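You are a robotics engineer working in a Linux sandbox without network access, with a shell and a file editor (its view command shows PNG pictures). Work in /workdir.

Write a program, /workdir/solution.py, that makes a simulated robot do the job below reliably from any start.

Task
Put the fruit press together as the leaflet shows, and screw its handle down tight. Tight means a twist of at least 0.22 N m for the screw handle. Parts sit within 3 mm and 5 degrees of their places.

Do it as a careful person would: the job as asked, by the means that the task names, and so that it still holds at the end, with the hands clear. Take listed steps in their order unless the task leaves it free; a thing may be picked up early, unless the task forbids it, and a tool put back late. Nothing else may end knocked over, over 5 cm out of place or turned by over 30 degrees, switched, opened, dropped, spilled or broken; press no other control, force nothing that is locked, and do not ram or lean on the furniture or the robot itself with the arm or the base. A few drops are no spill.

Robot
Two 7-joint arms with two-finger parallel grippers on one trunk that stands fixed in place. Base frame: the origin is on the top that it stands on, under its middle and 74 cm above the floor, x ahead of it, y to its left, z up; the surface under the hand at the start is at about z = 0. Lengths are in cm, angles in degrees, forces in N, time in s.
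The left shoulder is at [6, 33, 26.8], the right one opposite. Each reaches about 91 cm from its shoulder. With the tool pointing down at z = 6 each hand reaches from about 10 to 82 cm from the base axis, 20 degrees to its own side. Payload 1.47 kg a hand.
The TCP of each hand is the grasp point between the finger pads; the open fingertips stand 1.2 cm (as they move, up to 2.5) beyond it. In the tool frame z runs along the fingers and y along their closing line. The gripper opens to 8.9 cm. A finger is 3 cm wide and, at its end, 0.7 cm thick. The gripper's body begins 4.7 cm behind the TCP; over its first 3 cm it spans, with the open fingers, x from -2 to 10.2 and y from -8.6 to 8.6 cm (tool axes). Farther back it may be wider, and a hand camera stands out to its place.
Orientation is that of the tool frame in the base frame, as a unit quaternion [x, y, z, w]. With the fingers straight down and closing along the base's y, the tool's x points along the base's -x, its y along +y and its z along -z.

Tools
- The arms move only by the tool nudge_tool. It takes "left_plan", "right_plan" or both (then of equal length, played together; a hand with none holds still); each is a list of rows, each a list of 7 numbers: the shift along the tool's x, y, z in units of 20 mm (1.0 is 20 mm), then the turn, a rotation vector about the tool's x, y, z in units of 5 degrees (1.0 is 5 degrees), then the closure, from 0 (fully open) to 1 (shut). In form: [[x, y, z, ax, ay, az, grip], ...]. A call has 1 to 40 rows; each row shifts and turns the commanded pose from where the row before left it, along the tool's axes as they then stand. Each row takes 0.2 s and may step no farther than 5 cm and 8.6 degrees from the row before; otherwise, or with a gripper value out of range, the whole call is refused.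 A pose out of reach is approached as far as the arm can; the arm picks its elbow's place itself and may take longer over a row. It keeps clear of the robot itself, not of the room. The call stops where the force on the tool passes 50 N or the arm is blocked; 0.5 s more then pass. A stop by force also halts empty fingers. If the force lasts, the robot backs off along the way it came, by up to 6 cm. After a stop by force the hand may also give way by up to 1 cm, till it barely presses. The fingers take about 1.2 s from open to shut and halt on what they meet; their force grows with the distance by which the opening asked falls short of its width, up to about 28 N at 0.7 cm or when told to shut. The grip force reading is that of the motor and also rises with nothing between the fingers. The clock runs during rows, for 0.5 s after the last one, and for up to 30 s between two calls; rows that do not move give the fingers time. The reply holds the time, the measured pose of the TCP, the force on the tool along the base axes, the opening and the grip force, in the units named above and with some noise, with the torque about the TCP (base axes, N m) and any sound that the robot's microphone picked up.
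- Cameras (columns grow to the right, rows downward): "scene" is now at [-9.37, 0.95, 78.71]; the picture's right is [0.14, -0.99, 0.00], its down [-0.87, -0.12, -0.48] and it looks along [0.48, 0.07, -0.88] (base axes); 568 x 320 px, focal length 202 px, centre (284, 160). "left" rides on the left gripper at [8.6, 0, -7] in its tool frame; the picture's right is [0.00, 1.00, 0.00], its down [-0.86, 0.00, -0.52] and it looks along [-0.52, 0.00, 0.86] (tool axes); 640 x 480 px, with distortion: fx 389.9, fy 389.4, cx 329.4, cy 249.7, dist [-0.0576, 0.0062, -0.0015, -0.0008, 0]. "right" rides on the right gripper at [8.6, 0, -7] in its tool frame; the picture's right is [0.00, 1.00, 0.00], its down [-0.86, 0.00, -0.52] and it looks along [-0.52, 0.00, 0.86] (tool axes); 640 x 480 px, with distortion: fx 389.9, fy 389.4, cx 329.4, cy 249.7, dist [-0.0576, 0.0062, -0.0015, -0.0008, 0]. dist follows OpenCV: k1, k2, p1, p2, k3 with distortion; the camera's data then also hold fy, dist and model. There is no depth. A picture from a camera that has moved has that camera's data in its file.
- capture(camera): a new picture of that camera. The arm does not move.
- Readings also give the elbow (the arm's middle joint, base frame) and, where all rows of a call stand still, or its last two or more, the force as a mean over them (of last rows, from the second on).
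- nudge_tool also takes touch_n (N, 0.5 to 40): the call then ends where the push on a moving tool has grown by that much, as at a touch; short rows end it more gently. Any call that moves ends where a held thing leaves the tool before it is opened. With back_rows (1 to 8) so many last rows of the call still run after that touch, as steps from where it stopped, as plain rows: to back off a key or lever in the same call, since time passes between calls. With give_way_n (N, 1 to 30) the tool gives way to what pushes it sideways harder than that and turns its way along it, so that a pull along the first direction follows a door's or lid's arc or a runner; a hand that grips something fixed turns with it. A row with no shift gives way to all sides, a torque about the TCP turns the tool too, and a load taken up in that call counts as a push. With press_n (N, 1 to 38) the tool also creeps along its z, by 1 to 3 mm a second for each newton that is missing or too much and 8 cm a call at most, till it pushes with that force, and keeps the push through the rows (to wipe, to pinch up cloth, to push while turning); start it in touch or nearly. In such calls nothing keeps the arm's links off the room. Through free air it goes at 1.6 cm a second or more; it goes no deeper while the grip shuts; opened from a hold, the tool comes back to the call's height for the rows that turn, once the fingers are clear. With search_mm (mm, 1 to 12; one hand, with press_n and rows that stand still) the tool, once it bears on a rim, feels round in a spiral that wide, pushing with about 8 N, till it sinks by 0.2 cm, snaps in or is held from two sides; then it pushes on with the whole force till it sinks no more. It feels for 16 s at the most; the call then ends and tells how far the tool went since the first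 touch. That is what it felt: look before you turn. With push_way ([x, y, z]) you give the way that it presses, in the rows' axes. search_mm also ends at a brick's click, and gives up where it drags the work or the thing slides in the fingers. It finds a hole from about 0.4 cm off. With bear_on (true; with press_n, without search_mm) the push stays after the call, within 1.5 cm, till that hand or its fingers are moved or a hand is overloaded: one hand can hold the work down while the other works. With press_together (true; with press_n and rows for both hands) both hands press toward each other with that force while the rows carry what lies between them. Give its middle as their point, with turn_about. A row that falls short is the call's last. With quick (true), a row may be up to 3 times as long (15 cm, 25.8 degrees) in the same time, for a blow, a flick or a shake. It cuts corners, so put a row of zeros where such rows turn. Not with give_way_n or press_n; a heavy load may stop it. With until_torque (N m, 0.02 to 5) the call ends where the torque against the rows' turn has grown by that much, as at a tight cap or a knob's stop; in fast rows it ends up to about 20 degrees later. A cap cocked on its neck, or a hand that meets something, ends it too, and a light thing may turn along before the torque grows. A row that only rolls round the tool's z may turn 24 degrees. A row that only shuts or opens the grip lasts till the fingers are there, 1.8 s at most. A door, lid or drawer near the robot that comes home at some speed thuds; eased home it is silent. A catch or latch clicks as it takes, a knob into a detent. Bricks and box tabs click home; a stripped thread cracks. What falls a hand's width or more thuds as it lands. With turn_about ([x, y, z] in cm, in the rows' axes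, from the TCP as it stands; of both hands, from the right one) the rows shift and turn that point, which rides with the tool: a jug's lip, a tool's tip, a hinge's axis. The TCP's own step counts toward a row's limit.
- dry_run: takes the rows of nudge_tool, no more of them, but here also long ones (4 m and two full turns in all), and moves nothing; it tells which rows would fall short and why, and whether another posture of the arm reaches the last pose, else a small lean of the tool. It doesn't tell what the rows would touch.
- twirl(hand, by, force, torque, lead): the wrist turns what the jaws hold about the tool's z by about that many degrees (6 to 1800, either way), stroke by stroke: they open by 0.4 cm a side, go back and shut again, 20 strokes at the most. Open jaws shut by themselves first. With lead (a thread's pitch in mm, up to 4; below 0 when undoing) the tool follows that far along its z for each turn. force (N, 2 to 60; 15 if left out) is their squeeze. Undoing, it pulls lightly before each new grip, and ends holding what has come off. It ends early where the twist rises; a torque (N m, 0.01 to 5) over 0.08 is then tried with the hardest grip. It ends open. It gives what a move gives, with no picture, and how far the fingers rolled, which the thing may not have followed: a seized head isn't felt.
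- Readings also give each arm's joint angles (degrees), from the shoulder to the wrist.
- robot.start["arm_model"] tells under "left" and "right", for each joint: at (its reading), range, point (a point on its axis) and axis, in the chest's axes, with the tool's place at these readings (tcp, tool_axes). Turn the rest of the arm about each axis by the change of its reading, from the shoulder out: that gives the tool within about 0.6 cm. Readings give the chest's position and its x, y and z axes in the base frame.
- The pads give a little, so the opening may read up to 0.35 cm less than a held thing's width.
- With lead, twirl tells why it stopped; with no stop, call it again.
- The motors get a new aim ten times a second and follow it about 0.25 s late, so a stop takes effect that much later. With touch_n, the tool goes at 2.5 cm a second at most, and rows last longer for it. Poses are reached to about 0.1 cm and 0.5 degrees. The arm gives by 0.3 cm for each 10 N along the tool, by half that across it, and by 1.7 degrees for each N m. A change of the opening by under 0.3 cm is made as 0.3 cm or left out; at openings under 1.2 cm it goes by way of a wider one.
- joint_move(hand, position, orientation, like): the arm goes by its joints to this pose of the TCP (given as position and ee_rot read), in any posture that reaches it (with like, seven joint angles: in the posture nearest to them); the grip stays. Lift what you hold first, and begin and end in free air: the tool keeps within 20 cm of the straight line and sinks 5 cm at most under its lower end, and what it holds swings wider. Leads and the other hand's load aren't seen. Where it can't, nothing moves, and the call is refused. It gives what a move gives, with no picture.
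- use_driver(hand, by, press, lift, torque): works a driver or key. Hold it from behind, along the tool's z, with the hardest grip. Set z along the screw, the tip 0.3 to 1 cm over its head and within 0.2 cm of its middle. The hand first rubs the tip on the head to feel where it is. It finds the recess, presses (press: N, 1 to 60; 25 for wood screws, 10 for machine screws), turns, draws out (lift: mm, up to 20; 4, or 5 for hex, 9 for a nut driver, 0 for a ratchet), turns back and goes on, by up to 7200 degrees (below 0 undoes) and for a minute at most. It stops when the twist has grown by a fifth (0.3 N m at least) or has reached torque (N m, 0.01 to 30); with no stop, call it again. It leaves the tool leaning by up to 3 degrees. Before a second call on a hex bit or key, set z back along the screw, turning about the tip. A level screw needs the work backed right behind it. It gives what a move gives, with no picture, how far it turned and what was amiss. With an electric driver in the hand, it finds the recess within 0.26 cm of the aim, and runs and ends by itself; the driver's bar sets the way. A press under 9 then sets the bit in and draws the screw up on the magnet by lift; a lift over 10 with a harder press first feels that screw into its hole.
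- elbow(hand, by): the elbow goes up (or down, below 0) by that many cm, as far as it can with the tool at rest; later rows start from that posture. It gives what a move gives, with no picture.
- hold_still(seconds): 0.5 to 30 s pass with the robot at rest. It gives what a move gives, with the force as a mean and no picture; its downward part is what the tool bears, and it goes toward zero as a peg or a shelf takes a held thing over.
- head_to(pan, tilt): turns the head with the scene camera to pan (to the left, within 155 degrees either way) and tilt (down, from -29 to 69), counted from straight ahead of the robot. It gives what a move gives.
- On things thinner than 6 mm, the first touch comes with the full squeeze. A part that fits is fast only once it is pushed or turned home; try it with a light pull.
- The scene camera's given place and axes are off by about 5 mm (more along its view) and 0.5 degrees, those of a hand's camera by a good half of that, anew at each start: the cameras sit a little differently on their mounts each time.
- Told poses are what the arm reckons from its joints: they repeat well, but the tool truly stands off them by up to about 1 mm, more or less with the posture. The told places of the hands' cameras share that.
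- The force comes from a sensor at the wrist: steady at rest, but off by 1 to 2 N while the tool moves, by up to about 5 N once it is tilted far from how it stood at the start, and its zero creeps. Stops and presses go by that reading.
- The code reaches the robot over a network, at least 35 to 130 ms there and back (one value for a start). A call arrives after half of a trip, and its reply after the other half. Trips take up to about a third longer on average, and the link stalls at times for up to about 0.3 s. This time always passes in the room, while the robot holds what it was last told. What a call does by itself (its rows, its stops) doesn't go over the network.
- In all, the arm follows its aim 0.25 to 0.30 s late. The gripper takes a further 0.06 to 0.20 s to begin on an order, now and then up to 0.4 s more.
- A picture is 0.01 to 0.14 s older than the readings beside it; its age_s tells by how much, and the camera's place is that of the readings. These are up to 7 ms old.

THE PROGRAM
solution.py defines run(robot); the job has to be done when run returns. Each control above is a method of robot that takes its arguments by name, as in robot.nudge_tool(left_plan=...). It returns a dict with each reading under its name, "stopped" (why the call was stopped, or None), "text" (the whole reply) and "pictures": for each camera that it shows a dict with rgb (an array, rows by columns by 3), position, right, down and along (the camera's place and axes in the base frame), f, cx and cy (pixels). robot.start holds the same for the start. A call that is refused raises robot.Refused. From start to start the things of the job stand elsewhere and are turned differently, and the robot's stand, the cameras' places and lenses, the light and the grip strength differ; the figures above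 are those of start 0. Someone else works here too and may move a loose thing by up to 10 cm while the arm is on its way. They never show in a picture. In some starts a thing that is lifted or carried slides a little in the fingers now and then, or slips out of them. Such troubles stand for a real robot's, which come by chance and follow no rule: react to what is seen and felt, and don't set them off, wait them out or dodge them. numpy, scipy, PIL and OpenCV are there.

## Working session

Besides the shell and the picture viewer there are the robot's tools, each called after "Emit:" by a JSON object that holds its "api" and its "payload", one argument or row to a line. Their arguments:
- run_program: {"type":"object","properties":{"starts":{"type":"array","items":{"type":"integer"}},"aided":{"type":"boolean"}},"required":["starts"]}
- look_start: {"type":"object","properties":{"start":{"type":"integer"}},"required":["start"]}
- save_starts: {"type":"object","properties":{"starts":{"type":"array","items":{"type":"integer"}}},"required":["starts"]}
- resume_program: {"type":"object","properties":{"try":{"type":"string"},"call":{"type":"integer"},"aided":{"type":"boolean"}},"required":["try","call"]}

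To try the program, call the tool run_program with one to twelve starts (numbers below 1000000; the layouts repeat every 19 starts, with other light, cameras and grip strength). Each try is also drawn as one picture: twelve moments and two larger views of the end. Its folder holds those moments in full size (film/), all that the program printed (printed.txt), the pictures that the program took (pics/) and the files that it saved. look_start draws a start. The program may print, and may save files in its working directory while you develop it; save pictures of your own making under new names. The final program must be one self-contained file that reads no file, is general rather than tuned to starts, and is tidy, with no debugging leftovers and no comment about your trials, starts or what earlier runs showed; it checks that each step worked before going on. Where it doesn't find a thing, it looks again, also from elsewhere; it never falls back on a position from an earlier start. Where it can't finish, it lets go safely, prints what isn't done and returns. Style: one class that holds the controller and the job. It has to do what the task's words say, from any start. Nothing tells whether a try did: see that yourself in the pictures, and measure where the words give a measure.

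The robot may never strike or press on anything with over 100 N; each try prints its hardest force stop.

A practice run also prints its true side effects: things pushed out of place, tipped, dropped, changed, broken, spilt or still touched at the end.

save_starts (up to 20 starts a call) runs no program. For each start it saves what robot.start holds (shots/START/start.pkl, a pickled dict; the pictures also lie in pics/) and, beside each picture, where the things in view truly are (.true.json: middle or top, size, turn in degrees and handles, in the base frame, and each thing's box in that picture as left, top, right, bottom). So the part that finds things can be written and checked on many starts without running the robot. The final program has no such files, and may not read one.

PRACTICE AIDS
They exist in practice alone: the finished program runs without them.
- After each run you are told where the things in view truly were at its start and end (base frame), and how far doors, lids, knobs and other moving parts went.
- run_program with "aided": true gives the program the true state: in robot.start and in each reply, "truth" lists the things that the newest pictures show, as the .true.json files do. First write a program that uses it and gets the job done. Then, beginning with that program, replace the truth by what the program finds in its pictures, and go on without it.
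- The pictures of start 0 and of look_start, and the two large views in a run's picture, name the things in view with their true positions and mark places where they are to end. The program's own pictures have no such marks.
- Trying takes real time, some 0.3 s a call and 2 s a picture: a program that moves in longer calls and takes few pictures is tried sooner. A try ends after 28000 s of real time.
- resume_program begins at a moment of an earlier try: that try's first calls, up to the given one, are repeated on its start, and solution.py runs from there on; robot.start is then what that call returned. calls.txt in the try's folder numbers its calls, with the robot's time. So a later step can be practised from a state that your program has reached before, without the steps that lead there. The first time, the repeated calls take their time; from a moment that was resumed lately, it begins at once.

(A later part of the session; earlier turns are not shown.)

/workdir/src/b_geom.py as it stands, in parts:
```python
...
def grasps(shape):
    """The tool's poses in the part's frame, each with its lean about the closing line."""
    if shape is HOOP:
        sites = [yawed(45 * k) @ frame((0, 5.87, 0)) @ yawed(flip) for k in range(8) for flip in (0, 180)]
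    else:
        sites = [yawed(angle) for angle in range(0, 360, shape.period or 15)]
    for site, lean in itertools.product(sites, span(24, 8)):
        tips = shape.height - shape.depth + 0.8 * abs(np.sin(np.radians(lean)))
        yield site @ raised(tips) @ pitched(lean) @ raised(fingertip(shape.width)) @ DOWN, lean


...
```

Emit:
{"api": "run_program", "payload": {
  "starts": [37,20,40,41,42,43,44,45,46,47],
  "aided": true
}}

```text
start 37: the program ran to its end; ended at 1183 s after 1058 calls; force stops 0; side effects: none; picture: runs/015_start37/film.png
truly, at the start (base frame, cm): fruit press base middle [28.2, 1.3, 8.2], turned -88.0 degrees; basket stave middle [34.6, 38.4, 5.8], turned -90.0 degrees; basket stave middle [34.6, 31.8, 5.8], turned -90.0 degrees; basket stave middle [34.6, 25.2, 5.8], turned -90.0 degrees; basket stave middle [34.6, 18.6, 5.8], turned -90.0 degrees; basket stave middle [39.6, 38.4, 5.8], turned -90.0 degrees; basket stave middle [39.6, 31.8, 5.8], turned -90.0 degrees; basket stave middle [39.6, 25.2, 5.8], turned -90.0 degrees; basket stave middle [39.6, 18.6, 5.8], turned -90.0 degrees; basket hoop middle [34.7, -18.8, 1.7], turned -90.0 degrees; sieve disc middle [17.6, 21.5, 2.0], turned -135.0 degrees; pressing plate middle [17.8, 37.0, 2.8], turned -106.0 degrees; spacer block middle [38.4, -32.9, 2.1], turned -90.0 degrees; spacer block middle [31.1, -30.6, 2.1], turned -58.0 degrees; thrust washer middle [21.4, -32.3, 1.9], turned -90.0 degrees; screw handle middle [21.4, -18.8, 2.0], turned -90.0 degrees
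truly, at the end (base frame, cm): fruit press base middle [28.1, 1.4, 8.2], turned -88.0 degrees; basket stave middle [25.2, -2.7, 7.6], turned 137.0 degrees; basket stave middle [23.5, 1.3, 7.6], turned -88.0 degrees; basket stave middle [29.2, -4.2, 7.6], turned -178.0 degrees; basket stave middle [28.9, 7.0, 7.6], turned -178.0 degrees; basket stave middle [25.0, 5.2, 7.6], turned -133.0 degrees; basket stave middle [33.1, -2.4, 7.6], turned -133.0 degrees; basket stave middle [32.9, 5.5, 7.6], turned 137.0 degrees; basket hoop middle [29.0, 1.4, 12.1], turned -88.0 degrees; pressing plate middle [29.0, 1.5, 7.0], turned 101.0 degrees; spacer block middle [29.0, 1.5, 10.3], turned -59.0 degrees; spacer block middle [29.1, 1.5, 12.9], turned -26.0 degrees; thrust washer middle [29.1, 1.5, 14.5], turned -89.0 degrees; screw handle middle [29.1, 1.4, 16.6], turned 154.0 degrees; stave rack middle [29.6, 28.5, 1.3], turned -90.0 degrees
Stopped, since the handle doesn't get tight. Not done: screw the handle tight.
The hand isn't clear, since the left arm was held up on its way.

start 20: the program ran to its end; ended at 1224 s after 1069 calls; force stops 0; side effects: none; picture: runs/015_start20/film.png
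truly, at the start (base frame, cm): fruit press base middle [26.6, 11.0, 8.2], turned -88.0 degrees; basket stave middle [34.6, 48.4, 5.8], turned -90.0 degrees; basket stave middle [34.6, 41.8, 5.8], turned -90.0 degrees; basket stave middle [34.6, 35.2, 5.8], turned -90.0 degrees; basket stave middle [34.6, 28.6, 5.8], turned -90.0 degrees; basket stave middle [39.6, 48.4, 5.8], turned -90.0 degrees; basket stave middle [39.6, 41.8, 5.8], turned -90.0 degrees; basket stave middle [39.6, 35.2, 5.8], turned -90.0 degrees; basket stave middle [39.6, 28.6, 5.8], turned -90.0 degrees; basket hoop middle [34.4, -9.0, 1.7], turned -90.0 degrees; sieve disc middle [21.0, 26.6, 2.0], turned 89.0 degrees; pressing plate middle [19.3, 43.0, 2.8], turned 70.0 degrees; spacer block middle [38.1, -23.0, 2.1], turned -90.0 degrees; spacer block middle [29.8, -23.0, 2.1], turned -90.0 degrees; thrust washer middle [21.3, -24.2, 1.9], turned 11.0 degrees; screw handle middle [21.1, -9.0, 2.0], turned -90.0 degrees
truly, at the end (base frame, cm): fruit press base middle [26.6, 11.0, 8.2], turned -89.0 degrees; basket stave middle [33.1, 11.2, 7.6], turned -89.0 degrees; basket stave middle [27.4, 16.7, 7.6], turned -179.0 degrees; basket stave middle [21.9, 10.9, 7.6], turned -88.0 degrees; basket stave middle [23.5, 14.9, 7.6], turned -134.0 degrees; basket stave middle [23.7, 7.0, 7.6], turned 137.0 degrees; basket stave middle [31.4, 15.1, 7.6], turned -44.0 degrees; basket stave middle [31.6, 7.2, 7.6], turned -134.0 degrees; basket stave middle [27.7, 5.4, 7.6], turned -178.0 degrees; basket hoop middle [27.5, 11.1, 12.1], turned -88.0 degrees; pressing plate middle [27.6, 11.1, 7.0], turned 15.0 degrees; spacer block middle [27.5, 11.1, 12.9], turned -92.0 degrees; spacer block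 middle [27.6, 11.1, 10.3], turned -73.0 degrees; thrust washer middle [27.6, 11.1, 14.5], turned 75.0 degrees; screw handle middle [27.5, 11.1, 16.6], turned 160.0 degrees; stave rack middle [29.6, 38.5, 1.3], turned -90.0 degrees
Trying again, since the fingers missed the washer.
Stopped, since the handle doesn't get tight. Not done: screw the handle tight.
The hand isn't clear, since the left arm was held up on its way.

start 40: the program ran to its end; ended at 1216 s after 1016 calls; force stops 0; side effects: none; picture: runs/015_start40/film.png
truly, at the start (base frame, cm): fruit press base middle [31.4, 2.0, 8.2], turned -90.0 degrees; basket stave middle [41.2, 39.3, 5.8], turned -88.0 degrees; basket stave middle [41.5, 32.7, 5.8], turned -88.0 degrees; basket stave middle [41.8, 26.1, 5.8], turned -88.0 degrees; basket stave middle [42.0, 19.5, 5.8], turned -88.0 degrees; basket stave middle [46.2, 39.5, 5.8], turned -88.0 degrees; basket stave middle [46.5, 32.9, 5.8], turned -88.0 degrees; basket stave middle [46.8, 26.3, 5.8], turned -88.0 degrees; basket stave middle [47.0, 19.7, 5.8], turned -88.0 degrees; basket hoop middle [40.1, -18.3, 1.7], turned 169.0 degrees; sieve disc middle [28.2, 20.2, 2.0], turned -68.0 degrees; pressing plate middle [29.6, 38.1, 2.8], turned 83.0 degrees; spacer block middle [43.5, -30.8, 2.1], turned 2.0 degrees; spacer block middle [34.8, -33.0, 2.1], turned -90.0 degrees; thrust washer middle [26.1, -32.5, 1.9], turned -90.0 degrees; screw handle middle [26.1, -19.0, 2.0], turned -90.0 degrees
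truly, at the end (base frame, cm): fruit press base middle [31.4, 2.0, 8.2], turned -90.0 degrees; basket stave middle [32.3, 7.6, 7.6], turned -180.0 degrees; basket stave middle [28.3, -2.0, 7.6], turned 135.0 degrees; basket stave middle [28.3, 6.0, 7.6], turned -135.0 degrees; basket stave middle [32.3, -3.6, 7.6], turned 180.0 degrees; basket stave middle [37.9, 2.0, 7.6], turned -90.0 degrees; basket stave middle [36.3, -2.0, 7.6], turned -135.0 degrees; basket stave middle [36.3, 6.0, 7.6], turned -45.0 degrees; basket stave middle [26.7, 2.0, 7.6], turned -90.0 degrees; basket hoop middle [32.2, 2.0, 12.1], turned -180.0 degrees; pressing plate middle [32.3, 2.0, 7.0], turned 63.0 degrees; spacer block middle [32.2, 2.0, 12.9], turned 32.0 degrees; spacer block middle [32.3, 2.0, 10.3], turned -45.0 degrees; thrust washer middle [32.2, 2.1, 14.5], turned -45.0 degrees; screw handle middle [32.3, 2.0, 16.7], turned -91.0 degrees; stave rack middle [36.6, 29.2, 1.3], turned -88.0 degrees
Trying again, since the stave slipped out of the fingers.
Stopped, since the handle doesn't get tight. Not done: screw the handle tight.

start 41: the program ran to its end; ended at 2159 s after 940 calls; force stops 0; side effects: none; picture: runs/015_start41/film.png
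truly, at the start (base frame, cm): fruit press base middle [32.4, -4.2, 8.2], turned -88.0 degrees; basket stave middle [41.4, 35.6, 5.8], turned -89.0 degrees; basket stave middle [41.6, 29.0, 5.8], turned -89.0 degrees; basket stave middle [41.7, 22.4, 5.8], turned -89.0 degrees; basket stave middle [41.8, 15.8, 5.8], turned -89.0 degrees; basket stave middle [46.4, 35.7, 5.8], turned -89.0 degrees; basket stave middle [46.5, 29.1, 5.8], turned -89.0 degrees; basket stave middle [46.7, 22.5, 5.8], turned -89.0 degrees; basket stave middle [46.8, 15.9, 5.8], turned -89.0 degrees; basket hoop middle [41.3, -27.3, 1.7], turned -87.0 degrees; sieve disc middle [30.8, 18.7, 2.0], turned -89.0 degrees; pressing plate middle [27.7, 37.3, 2.8], turned 145.0 degrees; spacer block middle [43.1, -38.0, 2.1], turned -90.0 degrees; spacer block middle [34.8, -38.0, 2.1], turned -90.0 degrees; thrust washer middle [26.1, -37.5, 1.9], turned -90.0 degrees; screw handle middle [26.1, -24.0, 2.0], turned -90.0 degrees
truly, at the end (base frame, cm): fruit press base middle [32.4, -4.2, 8.2], turned -88.0 degrees; basket stave middle [33.0, 7.0, 3.1], turned -175.0 degrees; basket stave middle [39.0, -4.1, 7.6], turned -89.0 degrees; basket stave middle [33.5, -9.8, 7.6], turned -178.0 degrees; basket stave middle [33.2, 1.4, 7.6], turned -178.0 degrees; basket stave middle [29.3, -0.4, 7.6], turned -133.0 degrees; basket stave middle [29.5, -8.3, 7.6], turned 137.0 degrees; basket stave middle [37.4, -8.1, 7.6], turned -133.0 degrees; basket stave middle [27.8, -4.4, 7.6], turned -89.0 degrees; basket hoop middle [41.3, -27.3, 1.7], turned -87.0 degrees; sieve disc middle [33.3, -4.2, 3.8], turned -102.0 degrees; pressing plate middle [27.7, 37.3, 2.8], turned 145.0 degrees; spacer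 block middle [43.1, -38.0, 2.1], turned -90.0 degrees; spacer block middle [34.8, -38.0, 2.1], turned -90.0 degrees; thrust washer middle [26.1, -37.5, 1.9], turned -90.0 degrees; screw handle middle [26.1, -24.0, 2.0], turned -90.0 degrees
Trying again, since the stave slipped out of the fingers.
Trying again, since the stave slipped out of the fingers.
Trying again, since the stave wasn't found.
Trying again, since the stave wasn't found.
Trying again, since the stave wasn't found.
Trying again, since the stave wasn't found.
Trying again, since the stave wasn't found.
Trying again, since the stave wasn't found.
Stopped, since the stave couldn't be fitted. Not done: fit 1 x stave, fit 1 x hoop, fit 1 x pressing plate, fit 2 x spacer block, fit 1 x washer, fit 1 x handle, screw the handle tight.

start 42: the program ran to its end; ended at 1114 s after 1145 calls; force stops 0; side effects: none; picture: runs/015_start42/film.png
truly, at the start (base frame, cm): fruit press base middle [31.4, 12.0, 8.2], turned -90.0 degrees; basket stave middle [40.3, 49.1, 5.8], turned -88.0 degrees; basket stave middle [40.5, 42.5, 5.8], turned -88.0 degrees; basket stave middle [40.8, 35.9, 5.8], turned -88.0 degrees; basket stave middle [41.0, 29.3, 5.8], turned -88.0 degrees; basket stave middle [45.3, 49.3, 5.8], turned -88.0 degrees; basket stave middle [45.5, 42.7, 5.8], turned -88.0 degrees; basket stave middle [45.8, 36.1, 5.8], turned -88.0 degrees; basket stave middle [46.0, 29.5, 5.8], turned -88.0 degrees; basket hoop middle [39.8, -6.4, 1.7], turned -166.0 degrees; sieve disc middle [21.3, 31.8, 1.8], turned -89.0 degrees; pressing plate middle [23.7, 44.9, 2.8], turned 30.0 degrees; spacer block middle [44.3, -22.2, 2.1], turned 163.0 degrees; spacer block middle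 [34.8, -23.0, 2.1], turned -90.0 degrees; thrust washer middle [26.1, -22.5, 1.9], turned -90.0 degrees; screw handle middle [26.1, -9.0, 2.0], turned -90.0 degrees
truly, at the end (base frame, cm): fruit press base middle [31.4, 12.0, 8.2], turned -90.0 degrees; basket stave middle [36.3, 16.0, 7.6], turned -45.0 degrees; basket stave middle [32.3, 6.4, 7.6], turned -180.0 degrees; basket stave middle [26.7, 12.0, 7.6], turned -90.0 degrees; basket stave middle [32.3, 17.6, 7.6], turned 180.0 degrees; basket stave middle [28.3, 8.1, 7.6], turned 135.0 degrees; basket stave middle [36.2, 8.0, 7.6], turned -135.0 degrees; basket stave middle [28.3, 16.0, 7.6], turned -135.0 degrees; basket hoop middle [32.3, 12.0, 12.1], turned -180.0 degrees; pressing plate middle [32.2, 12.0, 7.0], turned -24.0 degrees; spacer block middle [32.3, 12.0, 12.9], turned -167.0 degrees; spacer block middle [32.3, 12.0, 10.3], turned -75.0 degrees; thrust washer middle [32.2, 12.0, 14.5], turned -75.0 degrees; screw handle middle [32.3, 12.0, 16.6], turned 155.0 degrees; stave rack middle [35.6, 39.0, 1.3], turned -88.0 degrees
Trying again, since the fingers missed the sieve disc.
Stopped, since the handle doesn't get tight. Not done: screw the handle tight.

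start 43: the program ran to its end; ended at 549 s after 409 calls; force stops 0; side effects: none; picture: runs/015_start43/film.png
truly, at the start (base frame, cm): fruit press base middle [21.4, 22.0, 8.2], turned -90.0 degrees; basket stave middle [29.9, 60.1, 5.8], turned -86.0 degrees; basket stave middle [30.3, 53.5, 5.8], turned -86.0 degrees; basket stave middle [30.8, 46.9, 5.8], turned -86.0 degrees; basket stave middle [31.2, 40.3, 5.8], turned -86.0 degrees; basket stave middle [34.9, 60.4, 5.8], turned -86.0 degrees; basket stave middle [35.3, 53.8, 5.8], turned -86.0 degrees; basket stave middle [36.2, 40.6, 5.8], turned -86.0 degrees; basket hoop middle [28.5, 4.0, 1.7], turned -13.0 degrees; sieve disc middle [19.2, 39.6, 2.0], turned -128.0 degrees; pressing plate middle [10.9, 53.4, 2.6], turned -56.0 degrees; spacer block middle [33.1, -13.0, 2.1], turned -90.0 degrees; spacer block middle [23.3, -13.2, 2.1], turned 134.0 degrees; thrust washer middle [16.1, -12.5, 1.9], turned -90.0 degrees; screw handle middle [16.1, 1.0, 2.0], turned -90.0 degrees; fruit press leaflet middle [50.7, -9.3, 13.3], turned -92.0 degrees
truly, at the end (base frame, cm): fruit press base middle [21.4, 22.0, 8.2], turned -90.0 degrees; basket stave middle [18.4, 18.1, 7.6], turned 135.0 degrees; basket stave middle [26.3, 26.0, 7.6], turned -45.0 degrees; basket stave middle [16.7, 22.0, 7.6], turned -90.0 degrees; basket stave middle [27.9, 22.0, 7.6], turned -90.0 degrees; basket stave middle [22.3, 27.6, 7.6], turned 0.0 degrees; basket stave middle [22.3, 16.4, 7.6], turned -180.0 degrees; basket stave middle [26.2, 18.0, 7.6], turned -135.0 degrees; basket hoop middle [22.3, 22.0, 12.1], turned 0.0 degrees; pressing plate middle [22.3, 22.0, 7.0], turned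 155.0 degrees; spacer block middle [22.4, 22.0, 12.9], turned 120.0 degrees; spacer block middle [22.4, 22.0, 10.3], turned -31.0 degrees; screw handle middle [22.3, 22.0, 17.0], turned -179.0 degrees; stave rack middle [25.6, 49.9, 1.3], turned -86.0 degrees
Trying again, since the right arm can't get out of the way.
Trying again, since the right arm can't get out of the way.
Trying again, since the right arm was held up on its way.
Trying again, since the right arm can't get out of the way.
Trying again, since the right arm was held up on its way.
Stopped, since the right arm was held up on its way. Not done: screw the handle tight.

start 44: the program ran to its end; ended at 1176 s after 955 calls; force stops 0; side effects: none; picture: runs/015_start44/film.png
truly, at the start (base frame, cm): fruit press base middle [32.7, 7.4, 8.2], turned -92.0 degrees; basket stave middle [40.5, 43.2, 5.8], turned -91.0 degrees; basket stave middle [40.5, 36.6, 5.8], turned -91.0 degrees; basket stave middle [40.4, 30.0, 5.8], turned -91.0 degrees; basket stave middle [40.4, 23.4, 5.8], turned -91.0 degrees; basket stave middle [45.5, 43.1, 5.8], turned -91.0 degrees; basket stave middle [45.5, 36.5, 5.8], turned -91.0 degrees; basket stave middle [45.4, 29.9, 5.8], turned -91.0 degrees; basket stave middle [45.4, 23.3, 5.8], turned -91.0 degrees; basket hoop middle [39.4, -14.0, 1.7], turned -90.0 degrees; sieve disc middle [30.4, 33.8, 2.0], turned 92.0 degrees; pressing plate middle [28.6, 49.9, 2.5], turned 26.0 degrees; spacer block middle [43.1, -28.0, 2.1], turned -90.0 degrees; spacer block middle [32.7, -28.7, 2.1], turned 155.0 degrees; thrust washer middle [26.1, -27.5, 1.9], turned -90.0 degrees; screw handle middle [26.1, -14.0, 2.0], turned -90.0 degrees
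truly, at the end (base frame, cm): fruit press base middle [32.7, 7.4, 8.2], turned -92.0 degrees; basket stave middle [33.8, 13.0, 7.6], turned 178.0 degrees; basket stave middle [39.2, 7.1, 7.6], turned -92.0 degrees; basket stave middle [37.5, 3.3, 7.6], turned -137.0 degrees; basket stave middle [29.8, 11.5, 7.6], turned -136.0 degrees; basket stave middle [28.0, 7.5, 7.6], turned -92.0 degrees; basket stave middle [29.5, 3.5, 7.6], turned 133.0 degrees; basket stave middle [37.8, 11.2, 7.6], turned -47.0 degrees; basket stave middle [33.5, 1.7, 7.6], turned 178.0 degrees; basket hoop middle [33.6, 7.3, 12.1], turned -92.0 degrees; pressing plate middle [33.7, 7.3, 7.0], turned -27.0 degrees; spacer block middle [33.5, 7.3, 12.9], turned -62.0 degrees; spacer block middle [33.6, 7.3, 10.3], turned 170.0 degrees; thrust washer middle [33.5, 7.4, 14.5], turned -61.0 degrees; screw handle middle [33.6, 7.4, 16.6], turned 129.0 degrees; stave rack middle [35.4, 33.3, 1.3], turned -91.0 degrees
Stopped, since the handle doesn't get tight. Not done: screw the handle tight.

start 45: the program ran to its end; ended at 1102 s after 963 calls; force stops 0; side effects: none; picture: runs/015_start45/film.png
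truly, at the start (base frame, cm): fruit press base middle [32.7, 10.1, 8.2], turned -91.0 degrees; basket stave middle [42.5, 51.4, 5.8], turned -94.0 degrees; basket stave middle [42.0, 44.8, 5.8], turned -94.0 degrees; basket stave middle [41.4, 38.2, 5.8], turned -94.0 degrees; basket stave middle [40.9, 31.7, 5.8], turned -94.0 degrees; basket stave middle [47.4, 51.0, 5.8], turned -94.0 degrees; basket stave middle [46.9, 44.4, 5.8], turned -94.0 degrees; basket stave middle [46.4, 37.9, 5.8], turned -94.0 degrees; basket stave middle [45.9, 31.3, 5.8], turned -94.0 degrees; basket hoop middle [39.4, -9.0, 1.7], turned -90.0 degrees; sieve disc middle [35.8, 45.1, 2.0], turned 175.0 degrees; pressing plate middle [23.8, 52.7, 2.7], turned -174.0 degrees; spacer block middle [41.8, -22.0, 2.1], turned 16.0 degrees; spacer block middle [34.8, -23.0, 2.1], turned -90.0 degrees; thrust washer middle [26.1, -22.5, 1.9], turned -90.0 degrees; screw handle middle [26.1, -9.0, 2.0], turned -90.0 degrees
truly, at the end (base frame, cm): fruit press base middle [32.7, 10.1, 8.2], turned -91.0 degrees; basket stave middle [39.2, 10.0, 7.6], turned -91.0 degrees; basket stave middle [33.4, 4.5, 7.6], turned 179.0 degrees; basket stave middle [28.0, 10.2, 7.6], turned -92.0 degrees; basket stave middle [37.5, 6.0, 7.6], turned -136.0 degrees; basket stave middle [33.8, 15.7, 7.6], turned 179.0 degrees; basket stave middle [29.5, 6.2, 7.6], turned 133.0 degrees; basket stave middle [37.6, 13.9, 7.6], turned -47.0 degrees; basket stave middle [29.7, 14.2, 7.6], turned -136.0 degrees; basket hoop middle [33.6, 10.1, 12.1], turned -92.0 degrees; pressing plate middle [33.6, 10.1, 7.0], turned 110.0 degrees; spacer block middle [33.6, 10.1, 12.9], turned 44.0 degrees; spacer block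 middle [33.6, 10.0, 10.3], turned -91.0 degrees; thrust washer middle [33.6, 10.1, 14.5], turned -77.0 degrees; screw handle middle [33.6, 10.1, 16.6], turned -176.0 degrees; stave rack middle [36.7, 41.9, 1.3], turned -94.0 degrees
Stopped, since the handle doesn't get tight. Not done: screw the handle tight.
The hand isn't clear, since the left arm was held up on its way.

start 46: the program ran to its end; ended at 1155 s after 1005 calls; force stops 0; side effects: none; picture: runs/015_start46/film.png
truly, at the start (base frame, cm): fruit press base middle [33.3, 6.7, 8.2], turned -90.0 degrees; basket stave middle [39.6, 43.4, 5.8], turned -90.0 degrees; basket stave middle [39.6, 36.8, 5.8], turned -90.0 degrees; basket stave middle [39.6, 30.2, 5.8], turned -90.0 degrees; basket stave middle [39.6, 23.6, 5.8], turned -90.0 degrees; basket stave middle [44.6, 43.4, 5.8], turned -90.0 degrees; basket stave middle [44.6, 36.8, 5.8], turned -90.0 degrees; basket stave middle [44.6, 30.2, 5.8], turned -90.0 degrees; basket stave middle [44.6, 23.6, 5.8], turned -90.0 degrees; basket hoop middle [37.7, -11.0, 1.7], turned 2.0 degrees; sieve disc middle [20.1, 23.1, 1.8], turned 35.0 degrees; pressing plate middle [26.1, 42.6, 2.8], turned 77.0 degrees; spacer block middle [44.3, -27.1, 2.1], turned -123.0 degrees; spacer block middle [32.2, -24.6, 2.1], turned 178.0 degrees; thrust washer middle [26.1, -27.5, 1.9], turned -90.0 degrees; screw handle middle [26.1, -14.0, 2.0], turned -90.0 degrees
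truly, at the end (base frame, cm): fruit press base middle [33.3, 6.7, 8.2], turned -90.0 degrees; basket stave middle [34.2, 12.3, 7.6], turned -180.0 degrees; basket stave middle [38.2, 10.7, 7.6], turned -45.0 degrees; basket stave middle [30.2, 10.7, 7.6], turned -135.0 degrees; basket stave middle [34.2, 1.1, 7.6], turned 180.0 degrees; basket stave middle [30.3, 2.7, 7.6], turned 135.0 degrees; basket stave middle [38.2, 2.8, 7.6], turned -135.0 degrees; basket stave middle [28.6, 6.7, 7.6], turned -90.0 degrees; basket hoop middle [34.2, 6.8, 12.1], turned 0.0 degrees; pressing plate middle [34.2, 6.8, 7.0], turned 44.0 degrees; spacer block middle [34.2, 6.7, 12.9], turned -93.0 degrees; spacer block middle [34.3, 6.7, 10.3], turned 164.0 degrees; thrust washer middle [34.2, 6.8, 14.5], turned -60.0 degrees; screw handle middle [34.2, 6.7, 16.6], turned 148.0 degrees; stave rack middle [34.6, 33.5, 1.3], turned -90.0 degrees
Stopped, since the handle doesn't get tight. Not done: screw the handle tight.

start 47: the program ran to its end; ended at 1130 s after 928 calls; force stops 0; side effects: none; picture: runs/015_start47/film.png
truly, at the start (base frame, cm): fruit press base middle [31.5, -4.7, 8.2], turned -91.0 degrees; basket stave middle [41.6, 33.7, 5.8], turned -91.0 degrees; basket stave middle [41.4, 27.1, 5.8], turned -91.0 degrees; basket stave middle [41.2, 20.5, 5.8], turned -91.0 degrees; basket stave middle [41.1, 13.9, 5.8], turned -91.0 degrees; basket stave middle [46.6, 33.6, 5.8], turned -91.0 degrees; basket stave middle [46.4, 27.0, 5.8], turned -91.0 degrees; basket stave middle [46.2, 20.4, 5.8], turned -91.0 degrees; basket stave middle [46.1, 13.8, 5.8], turned -91.0 degrees; basket hoop middle [41.5, -24.1, 1.7], turned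 100.0 degrees; sieve disc middle [34.1, 12.7, 2.0], turned -179.0 degrees; pressing plate middle [25.0, 30.4, 2.8], turned -8.0 degrees; spacer block middle [43.1, -38.0, 2.1], turned -90.0 degrees; spacer block middle [34.8, -38.0, 2.1], turned -90.0 degrees; thrust washer middle [28.5, -39.4, 1.7], turned -73.0 degrees; screw handle middle [26.1, -24.0, 2.0], turned -90.0 degrees
truly, at the end (base frame, cm): fruit press base middle [31.4, -4.7, 8.2], turned -91.0 degrees; basket stave middle [32.3, -10.3, 7.6], turned 179.0 degrees; basket stave middle [36.4, -0.8, 7.6], turned 134.0 degrees; basket stave middle [37.9, -4.8, 7.6], turned -91.0 degrees; basket stave middle [26.7, -4.6, 7.6], turned -91.0 degrees; basket stave middle [32.4, 0.9, 7.6], turned 179.0 degrees; basket stave middle [28.4, -0.7, 7.6], turned -136.0 degrees; basket stave middle [36.3, -8.7, 7.6], turned -136.0 degrees; basket stave middle [28.3, -8.6, 7.6], turned 134.0 degrees; basket hoop middle [32.4, -4.8, 12.1], turned 89.0 degrees; pressing plate middle [32.4, -4.6, 7.0], turned -36.0 degrees; spacer block middle [32.4, -4.7, 10.3], turned -91.0 degrees; spacer block middle [32.4, -4.6, 12.9], turned -61.0 degrees; screw handle middle [32.4, -4.7, 16.5], turned -17.0 degrees; hoop board middle [34.6, -29.5, 0.8], turned -90.0 degrees
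Stopped, since the handle doesn't get tight. Not done: screw the handle tight.
```

```bash
cd /workdir && n=$(grep "SEATED handle" runs/015_start44/log.txt | head -1 | sed -E 's/^\[([0-9]+).*/\1/'); awk -v a=$n '{n=substr($1,2)+0} n>=a&&n<=a+45' runs/015_start44/log.txt | sed -E 's/ +/ /g; s/\[ /[/g' | cut -c1-250; tail -8 runs/015_start45/log.txt | sed -E 's/ +/ /g; s/\[ /[/g' | cut -c1-330
```

```text
[290 456] fit is_seated handle 0.82 [0.02 0.04 0.08] [0.02 0.17 0.69]
[290 456] SEATED handle True
[292 456] r 20 [30.14, -62.08, 29.7] F [-0.5, -0.2, -0.2] Mz -0.02 w 8.88 J [-5, -25, -37, 125, -16, 77, -106] E [-3, -35, 55]
[293 462] l 17 [34.34, 6.44, 22.75] F [0.1, 0.0, 0.1] Mz 0.0 w 5.0 J [11, 5, 35, 110, -4, 89, 0] E [12, 29, 56]
[294 467] fit see_handle handle 0.80 [0.04 -0.05 0.04] [0.27 0.18 0.08]
[295 467] l 4 [34.35, 6.48, 18.86] F [0.0, 0.2, 0.2] Mz 0.01 w 5.0 J [11, 8, 34, 114, -5, 83, 1] E [14, 28, 55]
[296 469] l 1 [34.39, 6.51, 18.87] F [0.8, 0.7, 0.4] Mz 0.01 w 3.4 J [11, 8, 34, 114, -5, 83, 1] E [14, 28, 55]
[297 471] l 13 {'press_n': 3, 'until_torque': 0.2} [34.37, 6.48, 18.83] F [-0.3, 0.3, 0.7] Mz -0.02 w 3.4 J [11, 8, 35, 114, -5, 84, -4] E [14, 28, 55] stopped in row 3 (left hand): the torque grew by the amount asked; the commanded pose is now the m
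[298 472] l 1 [34.35, 6.46, 18.82] F [-0.7, 0.1, 0.0] Mz 0.06 w 3.4 J [11, 8, 35, 114, -6, 84, -5] E [14, 28, 55]
[299 473] l 1 [34.32, 6.44, 18.82] F [-0.8, -0.8, 0.2] Mz 0.07 w 3.4 J [11, 8, 35, 114, -6, 84, -6] E [14, 28, 55]
[300 474] l 1 [34.29, 6.41, 18.78] F [-1.5, -1.2, 0.1] Mz 0.05 w 3.43 J [11, 8, 35, 114, -6, 84, -8] E [14, 28, 55]
[301 475] l 1 [34.28, 6.4, 18.78] F [-3.2, -1.4, 0.1] Mz 0.08 w 3.43 J [11, 8, 35, 114, -6, 84, -10] E [14, 28, 55]
[302 476] l 1 [34.27, 6.4, 18.8] F [-3.9, -1.0, 0.1] Mz 0.08 w 3.48 J [11, 8, 35, 114, -6, 84, -13] E [14, 28, 55]
[303 476] l 1 [34.26, 6.39, 18.8] F [-3.9, -1.1, 0.4] Mz 0.08 w 3.48 J [11, 8, 36, 114, -6, 84, -14] E [14, 28, 55]
[304 477] l 1 [34.24, 6.38, 18.82] F [-3.9, -1.1, 0.6] Mz 0.08 w 3.51 J [11, 8, 36, 114, -6, 84, -16] E [14, 28, 55]
[305 478] l 1 [34.23, 6.39, 18.85] F [-3.7, -1.2, 0.8] Mz 0.07 w 3.51 J [11, 8, 36, 114, -6, 84, -18] E [13, 28, 55]
[306 479] l 1 [34.23, 6.39, 18.88] F [-3.5, -0.9, 0.8] Mz 0.08 w 3.56 J [10, 8, 36, 114, -6, 84, -21] E [14, 29, 55]
[307 480] l 1 [34.21, 6.38, 18.86] F [-4.4, -0.7, 2.7] Mz 0.07 w 3.56 J [10, 8, 36, 114, -6, 83, -23] E [13, 28, 55]
[308 481] l 1 [34.2, 6.38, 18.88] F [-6.1, -0.5, 3.9] Mz 0.02 w 3.59 J [10, 8, 36, 114, -6, 83, -25] E [13, 28, 55]
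[309 482] l 1 [34.19, 6.37, 18.87] F [-5.5, -1.2, 0.9] Mz 0.12 w 3.59 J [10, 8, 36, 114, -6, 83, -27] E [13, 28, 55]
[310 483] l 1 [34.19, 6.37, 18.89] F [-6.0, -1.1, 1.6] Mz 0.1 w 3.59 J [10, 8, 36, 114, -6, 83, -29] E [13, 28, 55]
[311 484] l 1 [34.18, 6.36, 18.88] F [-6.6, -0.9, 3.4] Mz 0.11 w 3.65 J [10, 8, 36, 114, -6, 83, -31] E [13, 28, 55]
[312 484] l 1 [34.17, 6.37, 18.89] F [-5.9, -1.8, 3.6] Mz 0.11 w 3.65 J [10, 7, 37, 115, -6, 83, -33] E [13, 29, 55]
[313 485] l 1 [34.16, 6.37, 18.89] F [0.2, 0.2, -0.1] Mz 0.01 w 4.48 J [10, 7, 37, 115, -6, 83, -33] E [13, 29, 55]
[314 487] l 3 [34.4, 6.48, 22.83] F [0.0, 0.1, 0.1] Mz -0.01 w 4.48 J [9, 6, 36, 110, -5, 90, -34] E [12, 29, 56]
[315 488] l 27 [33.58, 8.33, 22.95] F [0.3, 0.4, -0.1] Mz -0.02 w 4.97 J [-5, -38, 34, 149, 48, 59, 101] E [-8, 29, 53]
[316 494] fit see_handle handle 0.80 [0.01 0.01 0.02] [-0.13 -0.02 2.69]
[317 494] l 4 [33.44, 8.33, 19.02] F [0.4, 0.0, 0.3] Mz -0.02 w 4.97 J [-4, -35, 38, 154, 52, 51, 101] E [-7, 29, 53]
[318 496] l 1 [33.42, 8.31, 18.95] F [-0.2, 0.0, 0.4] Mz -0.01 w 3.4 J [-4, -35, 38, 154, 52, 51, 101] E [-7, 29, 53]
[319 498] l 34 {'press_n': 3, 'until_torque': 0.2} [33.46, 8.34, 18.9] F [0.5, 0.4, 0.1] Mz -0.06 w 3.4 J [-3, -34, 36, 154, 52, 50, 95] E [-7, 29, 53] stopped in row 3 (left hand): the torque grew by the amount asked; the commanded pose is now the m
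[320 499] l 1 [33.49, 8.34, 18.89] F [0.0, 1.2, 1.2] Mz -0.01 w 3.4 J [-3, -34, 36, 153, 51, 51, 93] E [-7, 29, 53]
[321 500] l 1 [33.51, 8.34, 18.89] F [2.8, -0.5, 0.3] Mz 0.05 w 3.43 J [-3, -33, 36, 153, 51, 51, 92] E [-6, 29, 54]
[322 501] l 1 [33.52, 8.37, 18.87] F [2.9, -0.9, 0.1] Mz 0.03 w 3.43 J [-3, -33, 35, 153, 51, 51, 89] E [-6, 29, 54]
[323 502] l 1 [33.52, 8.37, 18.9] F [4.4, -0.3, 0.2] Mz 0.06 w 3.48 J [-2, -33, 35, 153, 51, 50, 88] E [-6, 30, 54]
[324 503] l 1 [33.54, 8.36, 18.91] F [4.6, -0.3, 0.2] Mz 0.06 w 3.48 J [-2, -33, 35, 153, 50, 50, 86] E [-6, 30, 54]
[325 504] l 1 [33.55, 8.33, 18.93] F [4.7, 0.0, 0.1] Mz 0.06 w 3.48 J [-2, -33, 34, 153, 50, 50, 84] E [-6, 30, 54]
[326 504] l 1 [33.56, 8.33, 18.96] F [5.5, 0.3, 0.2] Mz 0.06 w 3.51 J [-1, -33, 34, 153, 50, 50, 82] E [-6, 30, 54]
[327 505] l 1 [33.57, 8.32, 18.98] F [5.0, 0.2, 0.1] Mz 0.08 w 3.51 J [-1, -33, 34, 153, 50, 50, 81] E [-6, 30, 54]
[328 506] l 1 [33.59, 8.33, 18.99] F [2.9, 0.6, 1.8] Mz 0.07 w 3.56 J [-1, -32, 33, 153, 50, 50, 79] E [-6, 30, 54]
[329 507] l 1 [33.6, 8.33, 19.01] F [3.6, 0.0, 2.4] Mz 0.06 w 3.56 J [0, -32, 33, 153, 49, 50, 77] E [-6, 30, 54]
[330 508] l 1 [33.6, 8.32, 19.03] F [4.5, -1.9, 1.8] Mz 0.06 w 3.56 J [0, -32, 33, 153, 49, 49, 75] E [-6, 30, 54]
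[331 509] l 1 [33.59, 8.3, 19.09] F [5.2, -2.3, 0.9] Mz 0.05 w 3.59 J [0, -32, 32, 153, 49, 49, 73] E [-6, 30, 54]
[332 510] l 1 [33.59, 8.3, 19.11] F [3.3, -1.2, 3.2] Mz 0.02 w 3.59 J [1, -32, 32, 153, 49, 49, 71] E [-6, 30, 54]
[333 511] l 1 [33.6, 8.29, 19.12] F [3.9, -1.8, 3.4] Mz 0.01 w 3.59 J [1, -32, 32, 153, 48, 49, 70] E [-6, 30, 54]
[334 512] l 1 [33.61, 8.29, 19.14] F [3.3, -1.7, 3.9] Mz 0.03 w 3.65 J [2, -32, 32, 153, 48, 49, 68] E [-6, 31, 54]
[335 512] l 1 [33.62, 8.29, 19.14] F [0.4, 0.2, 0.2] Mz -0.03 w 4.43 J [1, -32, 32, 153, 48, 49, 68] E [-6, 30, 54]
[957 1093] l 1 [34.47, 10.5, 18.59] F [1.4, -3.8, 0.7] Mz 0.11 w 3.64 J [6, -9, 20, 133, 24, 71, 13] E [6, 31, 56]
[958 1094] l 1 [34.47, 10.45, 18.61] F [-0.1, -3.4, 3.0] Mz 0.11 w 3.64 J [6, -9, 20, 133, 24, 70, 11] E [6, 31, 56]
[959 1095] l 1 [34.47, 10.45, 18.6] F [-0.6, 0.5, 0.3] Mz 0.05 w 4.4 J [6, -9, 20, 133, 24, 70, 11] E [6, 31, 56]
[960 1096] l 3 [34.44, 10.7, 22.51] F [-0.2, 0.2, 0.1] Mz 0.03 w 4.4 J [5, -12, 19, 129, 24, 77, 12] E [5, 31, 56]
[960 1097] PRINT Stopped, since the handle doesn't get tight. Not done: screw the handle tight.
[962 1097] l 16 [30.11, 62.24, 29.53] F [0.0, 0.4, 0.0] Mz 0.02 w 8.84 J [-3, -26, -39, 124, -16, 77, -105] E [-3, 36, 55]
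[962 1102] PRINT The hand isn't clear, since the left arm was held up on its way.
[963 1102] END st7.6 st7.6 st7.6 st7.6 st7.6 st7.6 st7.6 st7.6 ho12.1[-0.02 0. ] pl7.0 bl12.9 bl10.3 wa14.5 ha16.6 ra1.3
```

```bash
cd /workdir && for s in 37 20 40 42 43 44 45 46 47; do echo $s $(grep -c "'by'" runs/015_start$s/log.txt) $(grep "'by'" runs/015_start$s/log.txt | sed -E 's/^\[([0-9]+) [0-9]+\] +(.).*/\2\1/'); done; grep -B1 -A3 "'by'" runs/015_start44/log.txt | sed -E 's/ +/ /g; s/\[ /[/g' | cut -c1-330 | head -24; echo; grep -m3 until_torque runs/014_start35/log.txt | cut -c1-250; grep -m2 until_torque runs/015_start44/calls.txt | cut -c1-400;  grep -m2 until_torque runs/014_start35/calls.txt | cut -c1-400
```

```text
37 4 r3 r30 l213 r395
20 7 l5 r30 l215 r235 l275 r385 r406
40 5 r3 l6 r31 l199 r353
42 3 l5 r30 l259
43 8 l105 l121 l137 l183 l245 r265 r309 r408
44 3 r3 l6 r31
45 2 l5 r30
46 5 r3 l6 r31 l108 l139
47 5 r3 r30 l198 l234 r927
[2 0] r 16 [30.04, -61.99, 30.05] F [0.2, -0.1, 0.2] Mz -0.01 w 8.88 J [14, -35, -49, 124, -26, 82, -96] E [-7, -40, 53]
[3 4] r 0 {'hand': 'right', 'by': 15} [30.08, -61.92, 30.04] F [-0.2, 0.1, 0.3] Mz 0.0 w 8.88 J [-8, -25, -34, 124, -14, 77, -107] E [-3, -35, 55] right hand out of reach, approached as far as the arm can: row 1
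[5 5] l 16 [30.0, 62.09, 30.02] F [0.0, 0.0, -0.1] Mz 0.0 w 8.88 J [11, -33, -48, 124, -24, 80, -98] E [-6, 39, 53]
[6 9] l 0 {'hand': 'left', 'by': 15} [30.04, 62.02, 30.02] F [-0.1, -0.1, 0.2] Mz 0.0 w 8.88 J [-20, -23, -26, 125, -10, 76, -111] E [-1, 33, 56] left hand out of reach, approached as far as the arm can: row 1
[9 11] r 21 [35.19, 7.68, 33.31] F [-0.2, 0.3, 0.2] Mz 0.01 w 8.88 J [42, 23, 8, 70, 12, 107, -141] E [18, -22, 52]
[12 16] r 6 [34.45, -2.09, 24.5] F [-0.3, 0.5, 0.3] Mz 0.02 w 8.88 J [36, 3, 5, 109, 11, 84, -148] E [11, -29, 56]
[13 19] fit calibrate base 0.92 [0.15 0.04 -0.02] [0.25 0.12 -0.01]
--
[30 45] r 16 [29.93, -62.07, 30.01] F [-0.1, 0.1, 0.0] Mz 0.0 w 8.88 J [39, -59, -56, 121, -46, 98, -77] E [-10, -51, 44]
[31 49] r 0 {'hand': 'right', 'by': 15} [29.96, -62.02, 29.97] F [0.3, 0.3, 0.0] Mz 0.0 w 8.88 J [-26, -21, -21, 125, -8, 76, -113] E [0, -32, 56] right hand out of reach, approached as far as the arm can: row 1
[34 51] l 19 [35.1, 6.98, 33.36] F [-0.1, 0.1, -0.1] Mz 0.01 w 8.88 J [27, -1, 6, 100, 13, 101, -147] E [10, 30, 56]
[37 56] l 6 [34.5, -2.23, 24.52] F [0.2, -0.3, 0.1] Mz -0.01 w 8.88 J [32, 6, 11, 106, 15, 81, -133] E [12, 28, 55]
[38 59] fit calibrate base 0.93 [0.02 -0.04 -0.22] [0.1 0.27 0.02]

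[339 457]     l 13 {'press_n': 3, 'until_torque': 0.2} [33.99, 11.63, 18.79] F [2.1, 0.9, 2.7] Mz 0.04 w 3.38 J [38, -20, -1, 144, 0, 56, -90]
[346 472]     l 26 {'press_n': 3, 'until_torque': 0.2} [33.95, 11.6, 18.56] F [2.4, 0.8, 2.8] Mz 0.04 w 3.38 J [36, -20, 1, 144, 1, 56, -90]
[353 491]     l 26 {'press_n': 3, 'until_torque': 0.2} [33.92, 11.6, 18.53] F [-1.4, 0.8, 3.8] Mz 0.05 w 3.38 J [34, -20, 3, 144, 1, 56, -91]
```

```bash
cd /workdir && sed -i 's/itertools.product(sites, span(24, 8))/itertools.product(sites, (0, -8, 8, -16, 16, -24, 24))/' src/b_geom.py && grep -n "PRINT" -B2 runs/015_start43/log.txt | sed -E 's/ +/ /g; s/\[ /[/g' | cut -d: -f2- | cut -c1-300; echo; tail -3 runs/015_start37/log.txt | cut -c1-250;  tail -5 runs/015_start20/log.txt | head -3| cut -c1-250
```

```text
311-[343 496] SEATED washer True
312-[350 496] GRASP right handle [16.12 0.99 0.72] h-90.0 t0.1 none dry 107
[353 496] PRINT Trying again, since the right arm can't get out of the way.
--
 row 1 (row 1: the arm would meet the other arm; short by 1.1 cm and 0.0 degrees)
316-[362 500] GRASP right handle [16.12 0.99 0.72] h-90.0 t0.1 none dry 117
[365 500] PRINT Trying again, since the right arm can't get out of the way.
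--
320-[368 503] GRASP right handle [16.12 0.99 0.72] h-90.0 t0.1 wound 163 lean 0 dry 121
 the arm was blocked (arm near the other arm); the commanded pose is now the measured one
[369 506] PRINT Trying again, since the right arm was held up on its way.
--
 row 1 (row 1: the arm would meet the other arm; short by 1.3 cm and 0.0 degrees)
325-[378 508] GRASP right handle [16.12 0.99 0.72] h-90.0 t0.1 none dry 128
[381 508] PRINT Trying again, since the right arm can't get out of the way.
--
329-[384 511] GRASP right handle [16.12 0.99 0.72] h-90.0 t0.1 wound 163 lean 0 dry 132
 the arm was blocked (hand on the other arm); the commanded pose is now the measured one
[385 512] PRINT Trying again, since the right arm was held up on its way.
--
352-[403 539] SEATED handle True
353-[405 539] r 24 [29.99, -62.11, 29.37] F [-0.4, 0.0, 0.1] Mz 0.01 w 8.87 J [-105, 100, 142, 116, -72, 141, -54] E [2, -62, 26]
[405 546] PRINT Stopped, since the right arm was held up on its way. Not done: screw the handle tight.

[1057 1178]     l 18  [30.15, 62.24, 29.55] F [-0.1, -1.0, 1.2] Mz 0.02 w 8.88 J [-15, -22, -30, 125, -11, 76, -110] E [-1, 34, 56]
[1057 1183] PRINT The hand isn't clear, since the left arm was held up on its way.
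[1058 1183] END st7.6 st7.6 st7.6 st7.6 st7.6 st7.6 st7.6 st7.6 ho12.1[-0.07 -0.01] pl7.0 bl10.3 bl12.9 wa14.5 ha16.6 ra1.3
[1066 1217]     l 3  [28.32, 11.23, 22.57] F [-0.6, 0.8, -0.6] Mz 0.04 w 4.37 J [-2, -19, 31, 133, 23, 85, -5] E [1, 30, 56]
[1066 1219] PRINT Stopped, since the handle doesn't get tight. Not done: screw the handle tight.
[1068 1219]     l 15  [30.11, 62.17, 29.52] F [-0.3, 0.2, -0.6] Mz -0.02 w 8.89 J [-12, -23, -33, 125, -12, 76, -109] E [-2, 34, 56]
```

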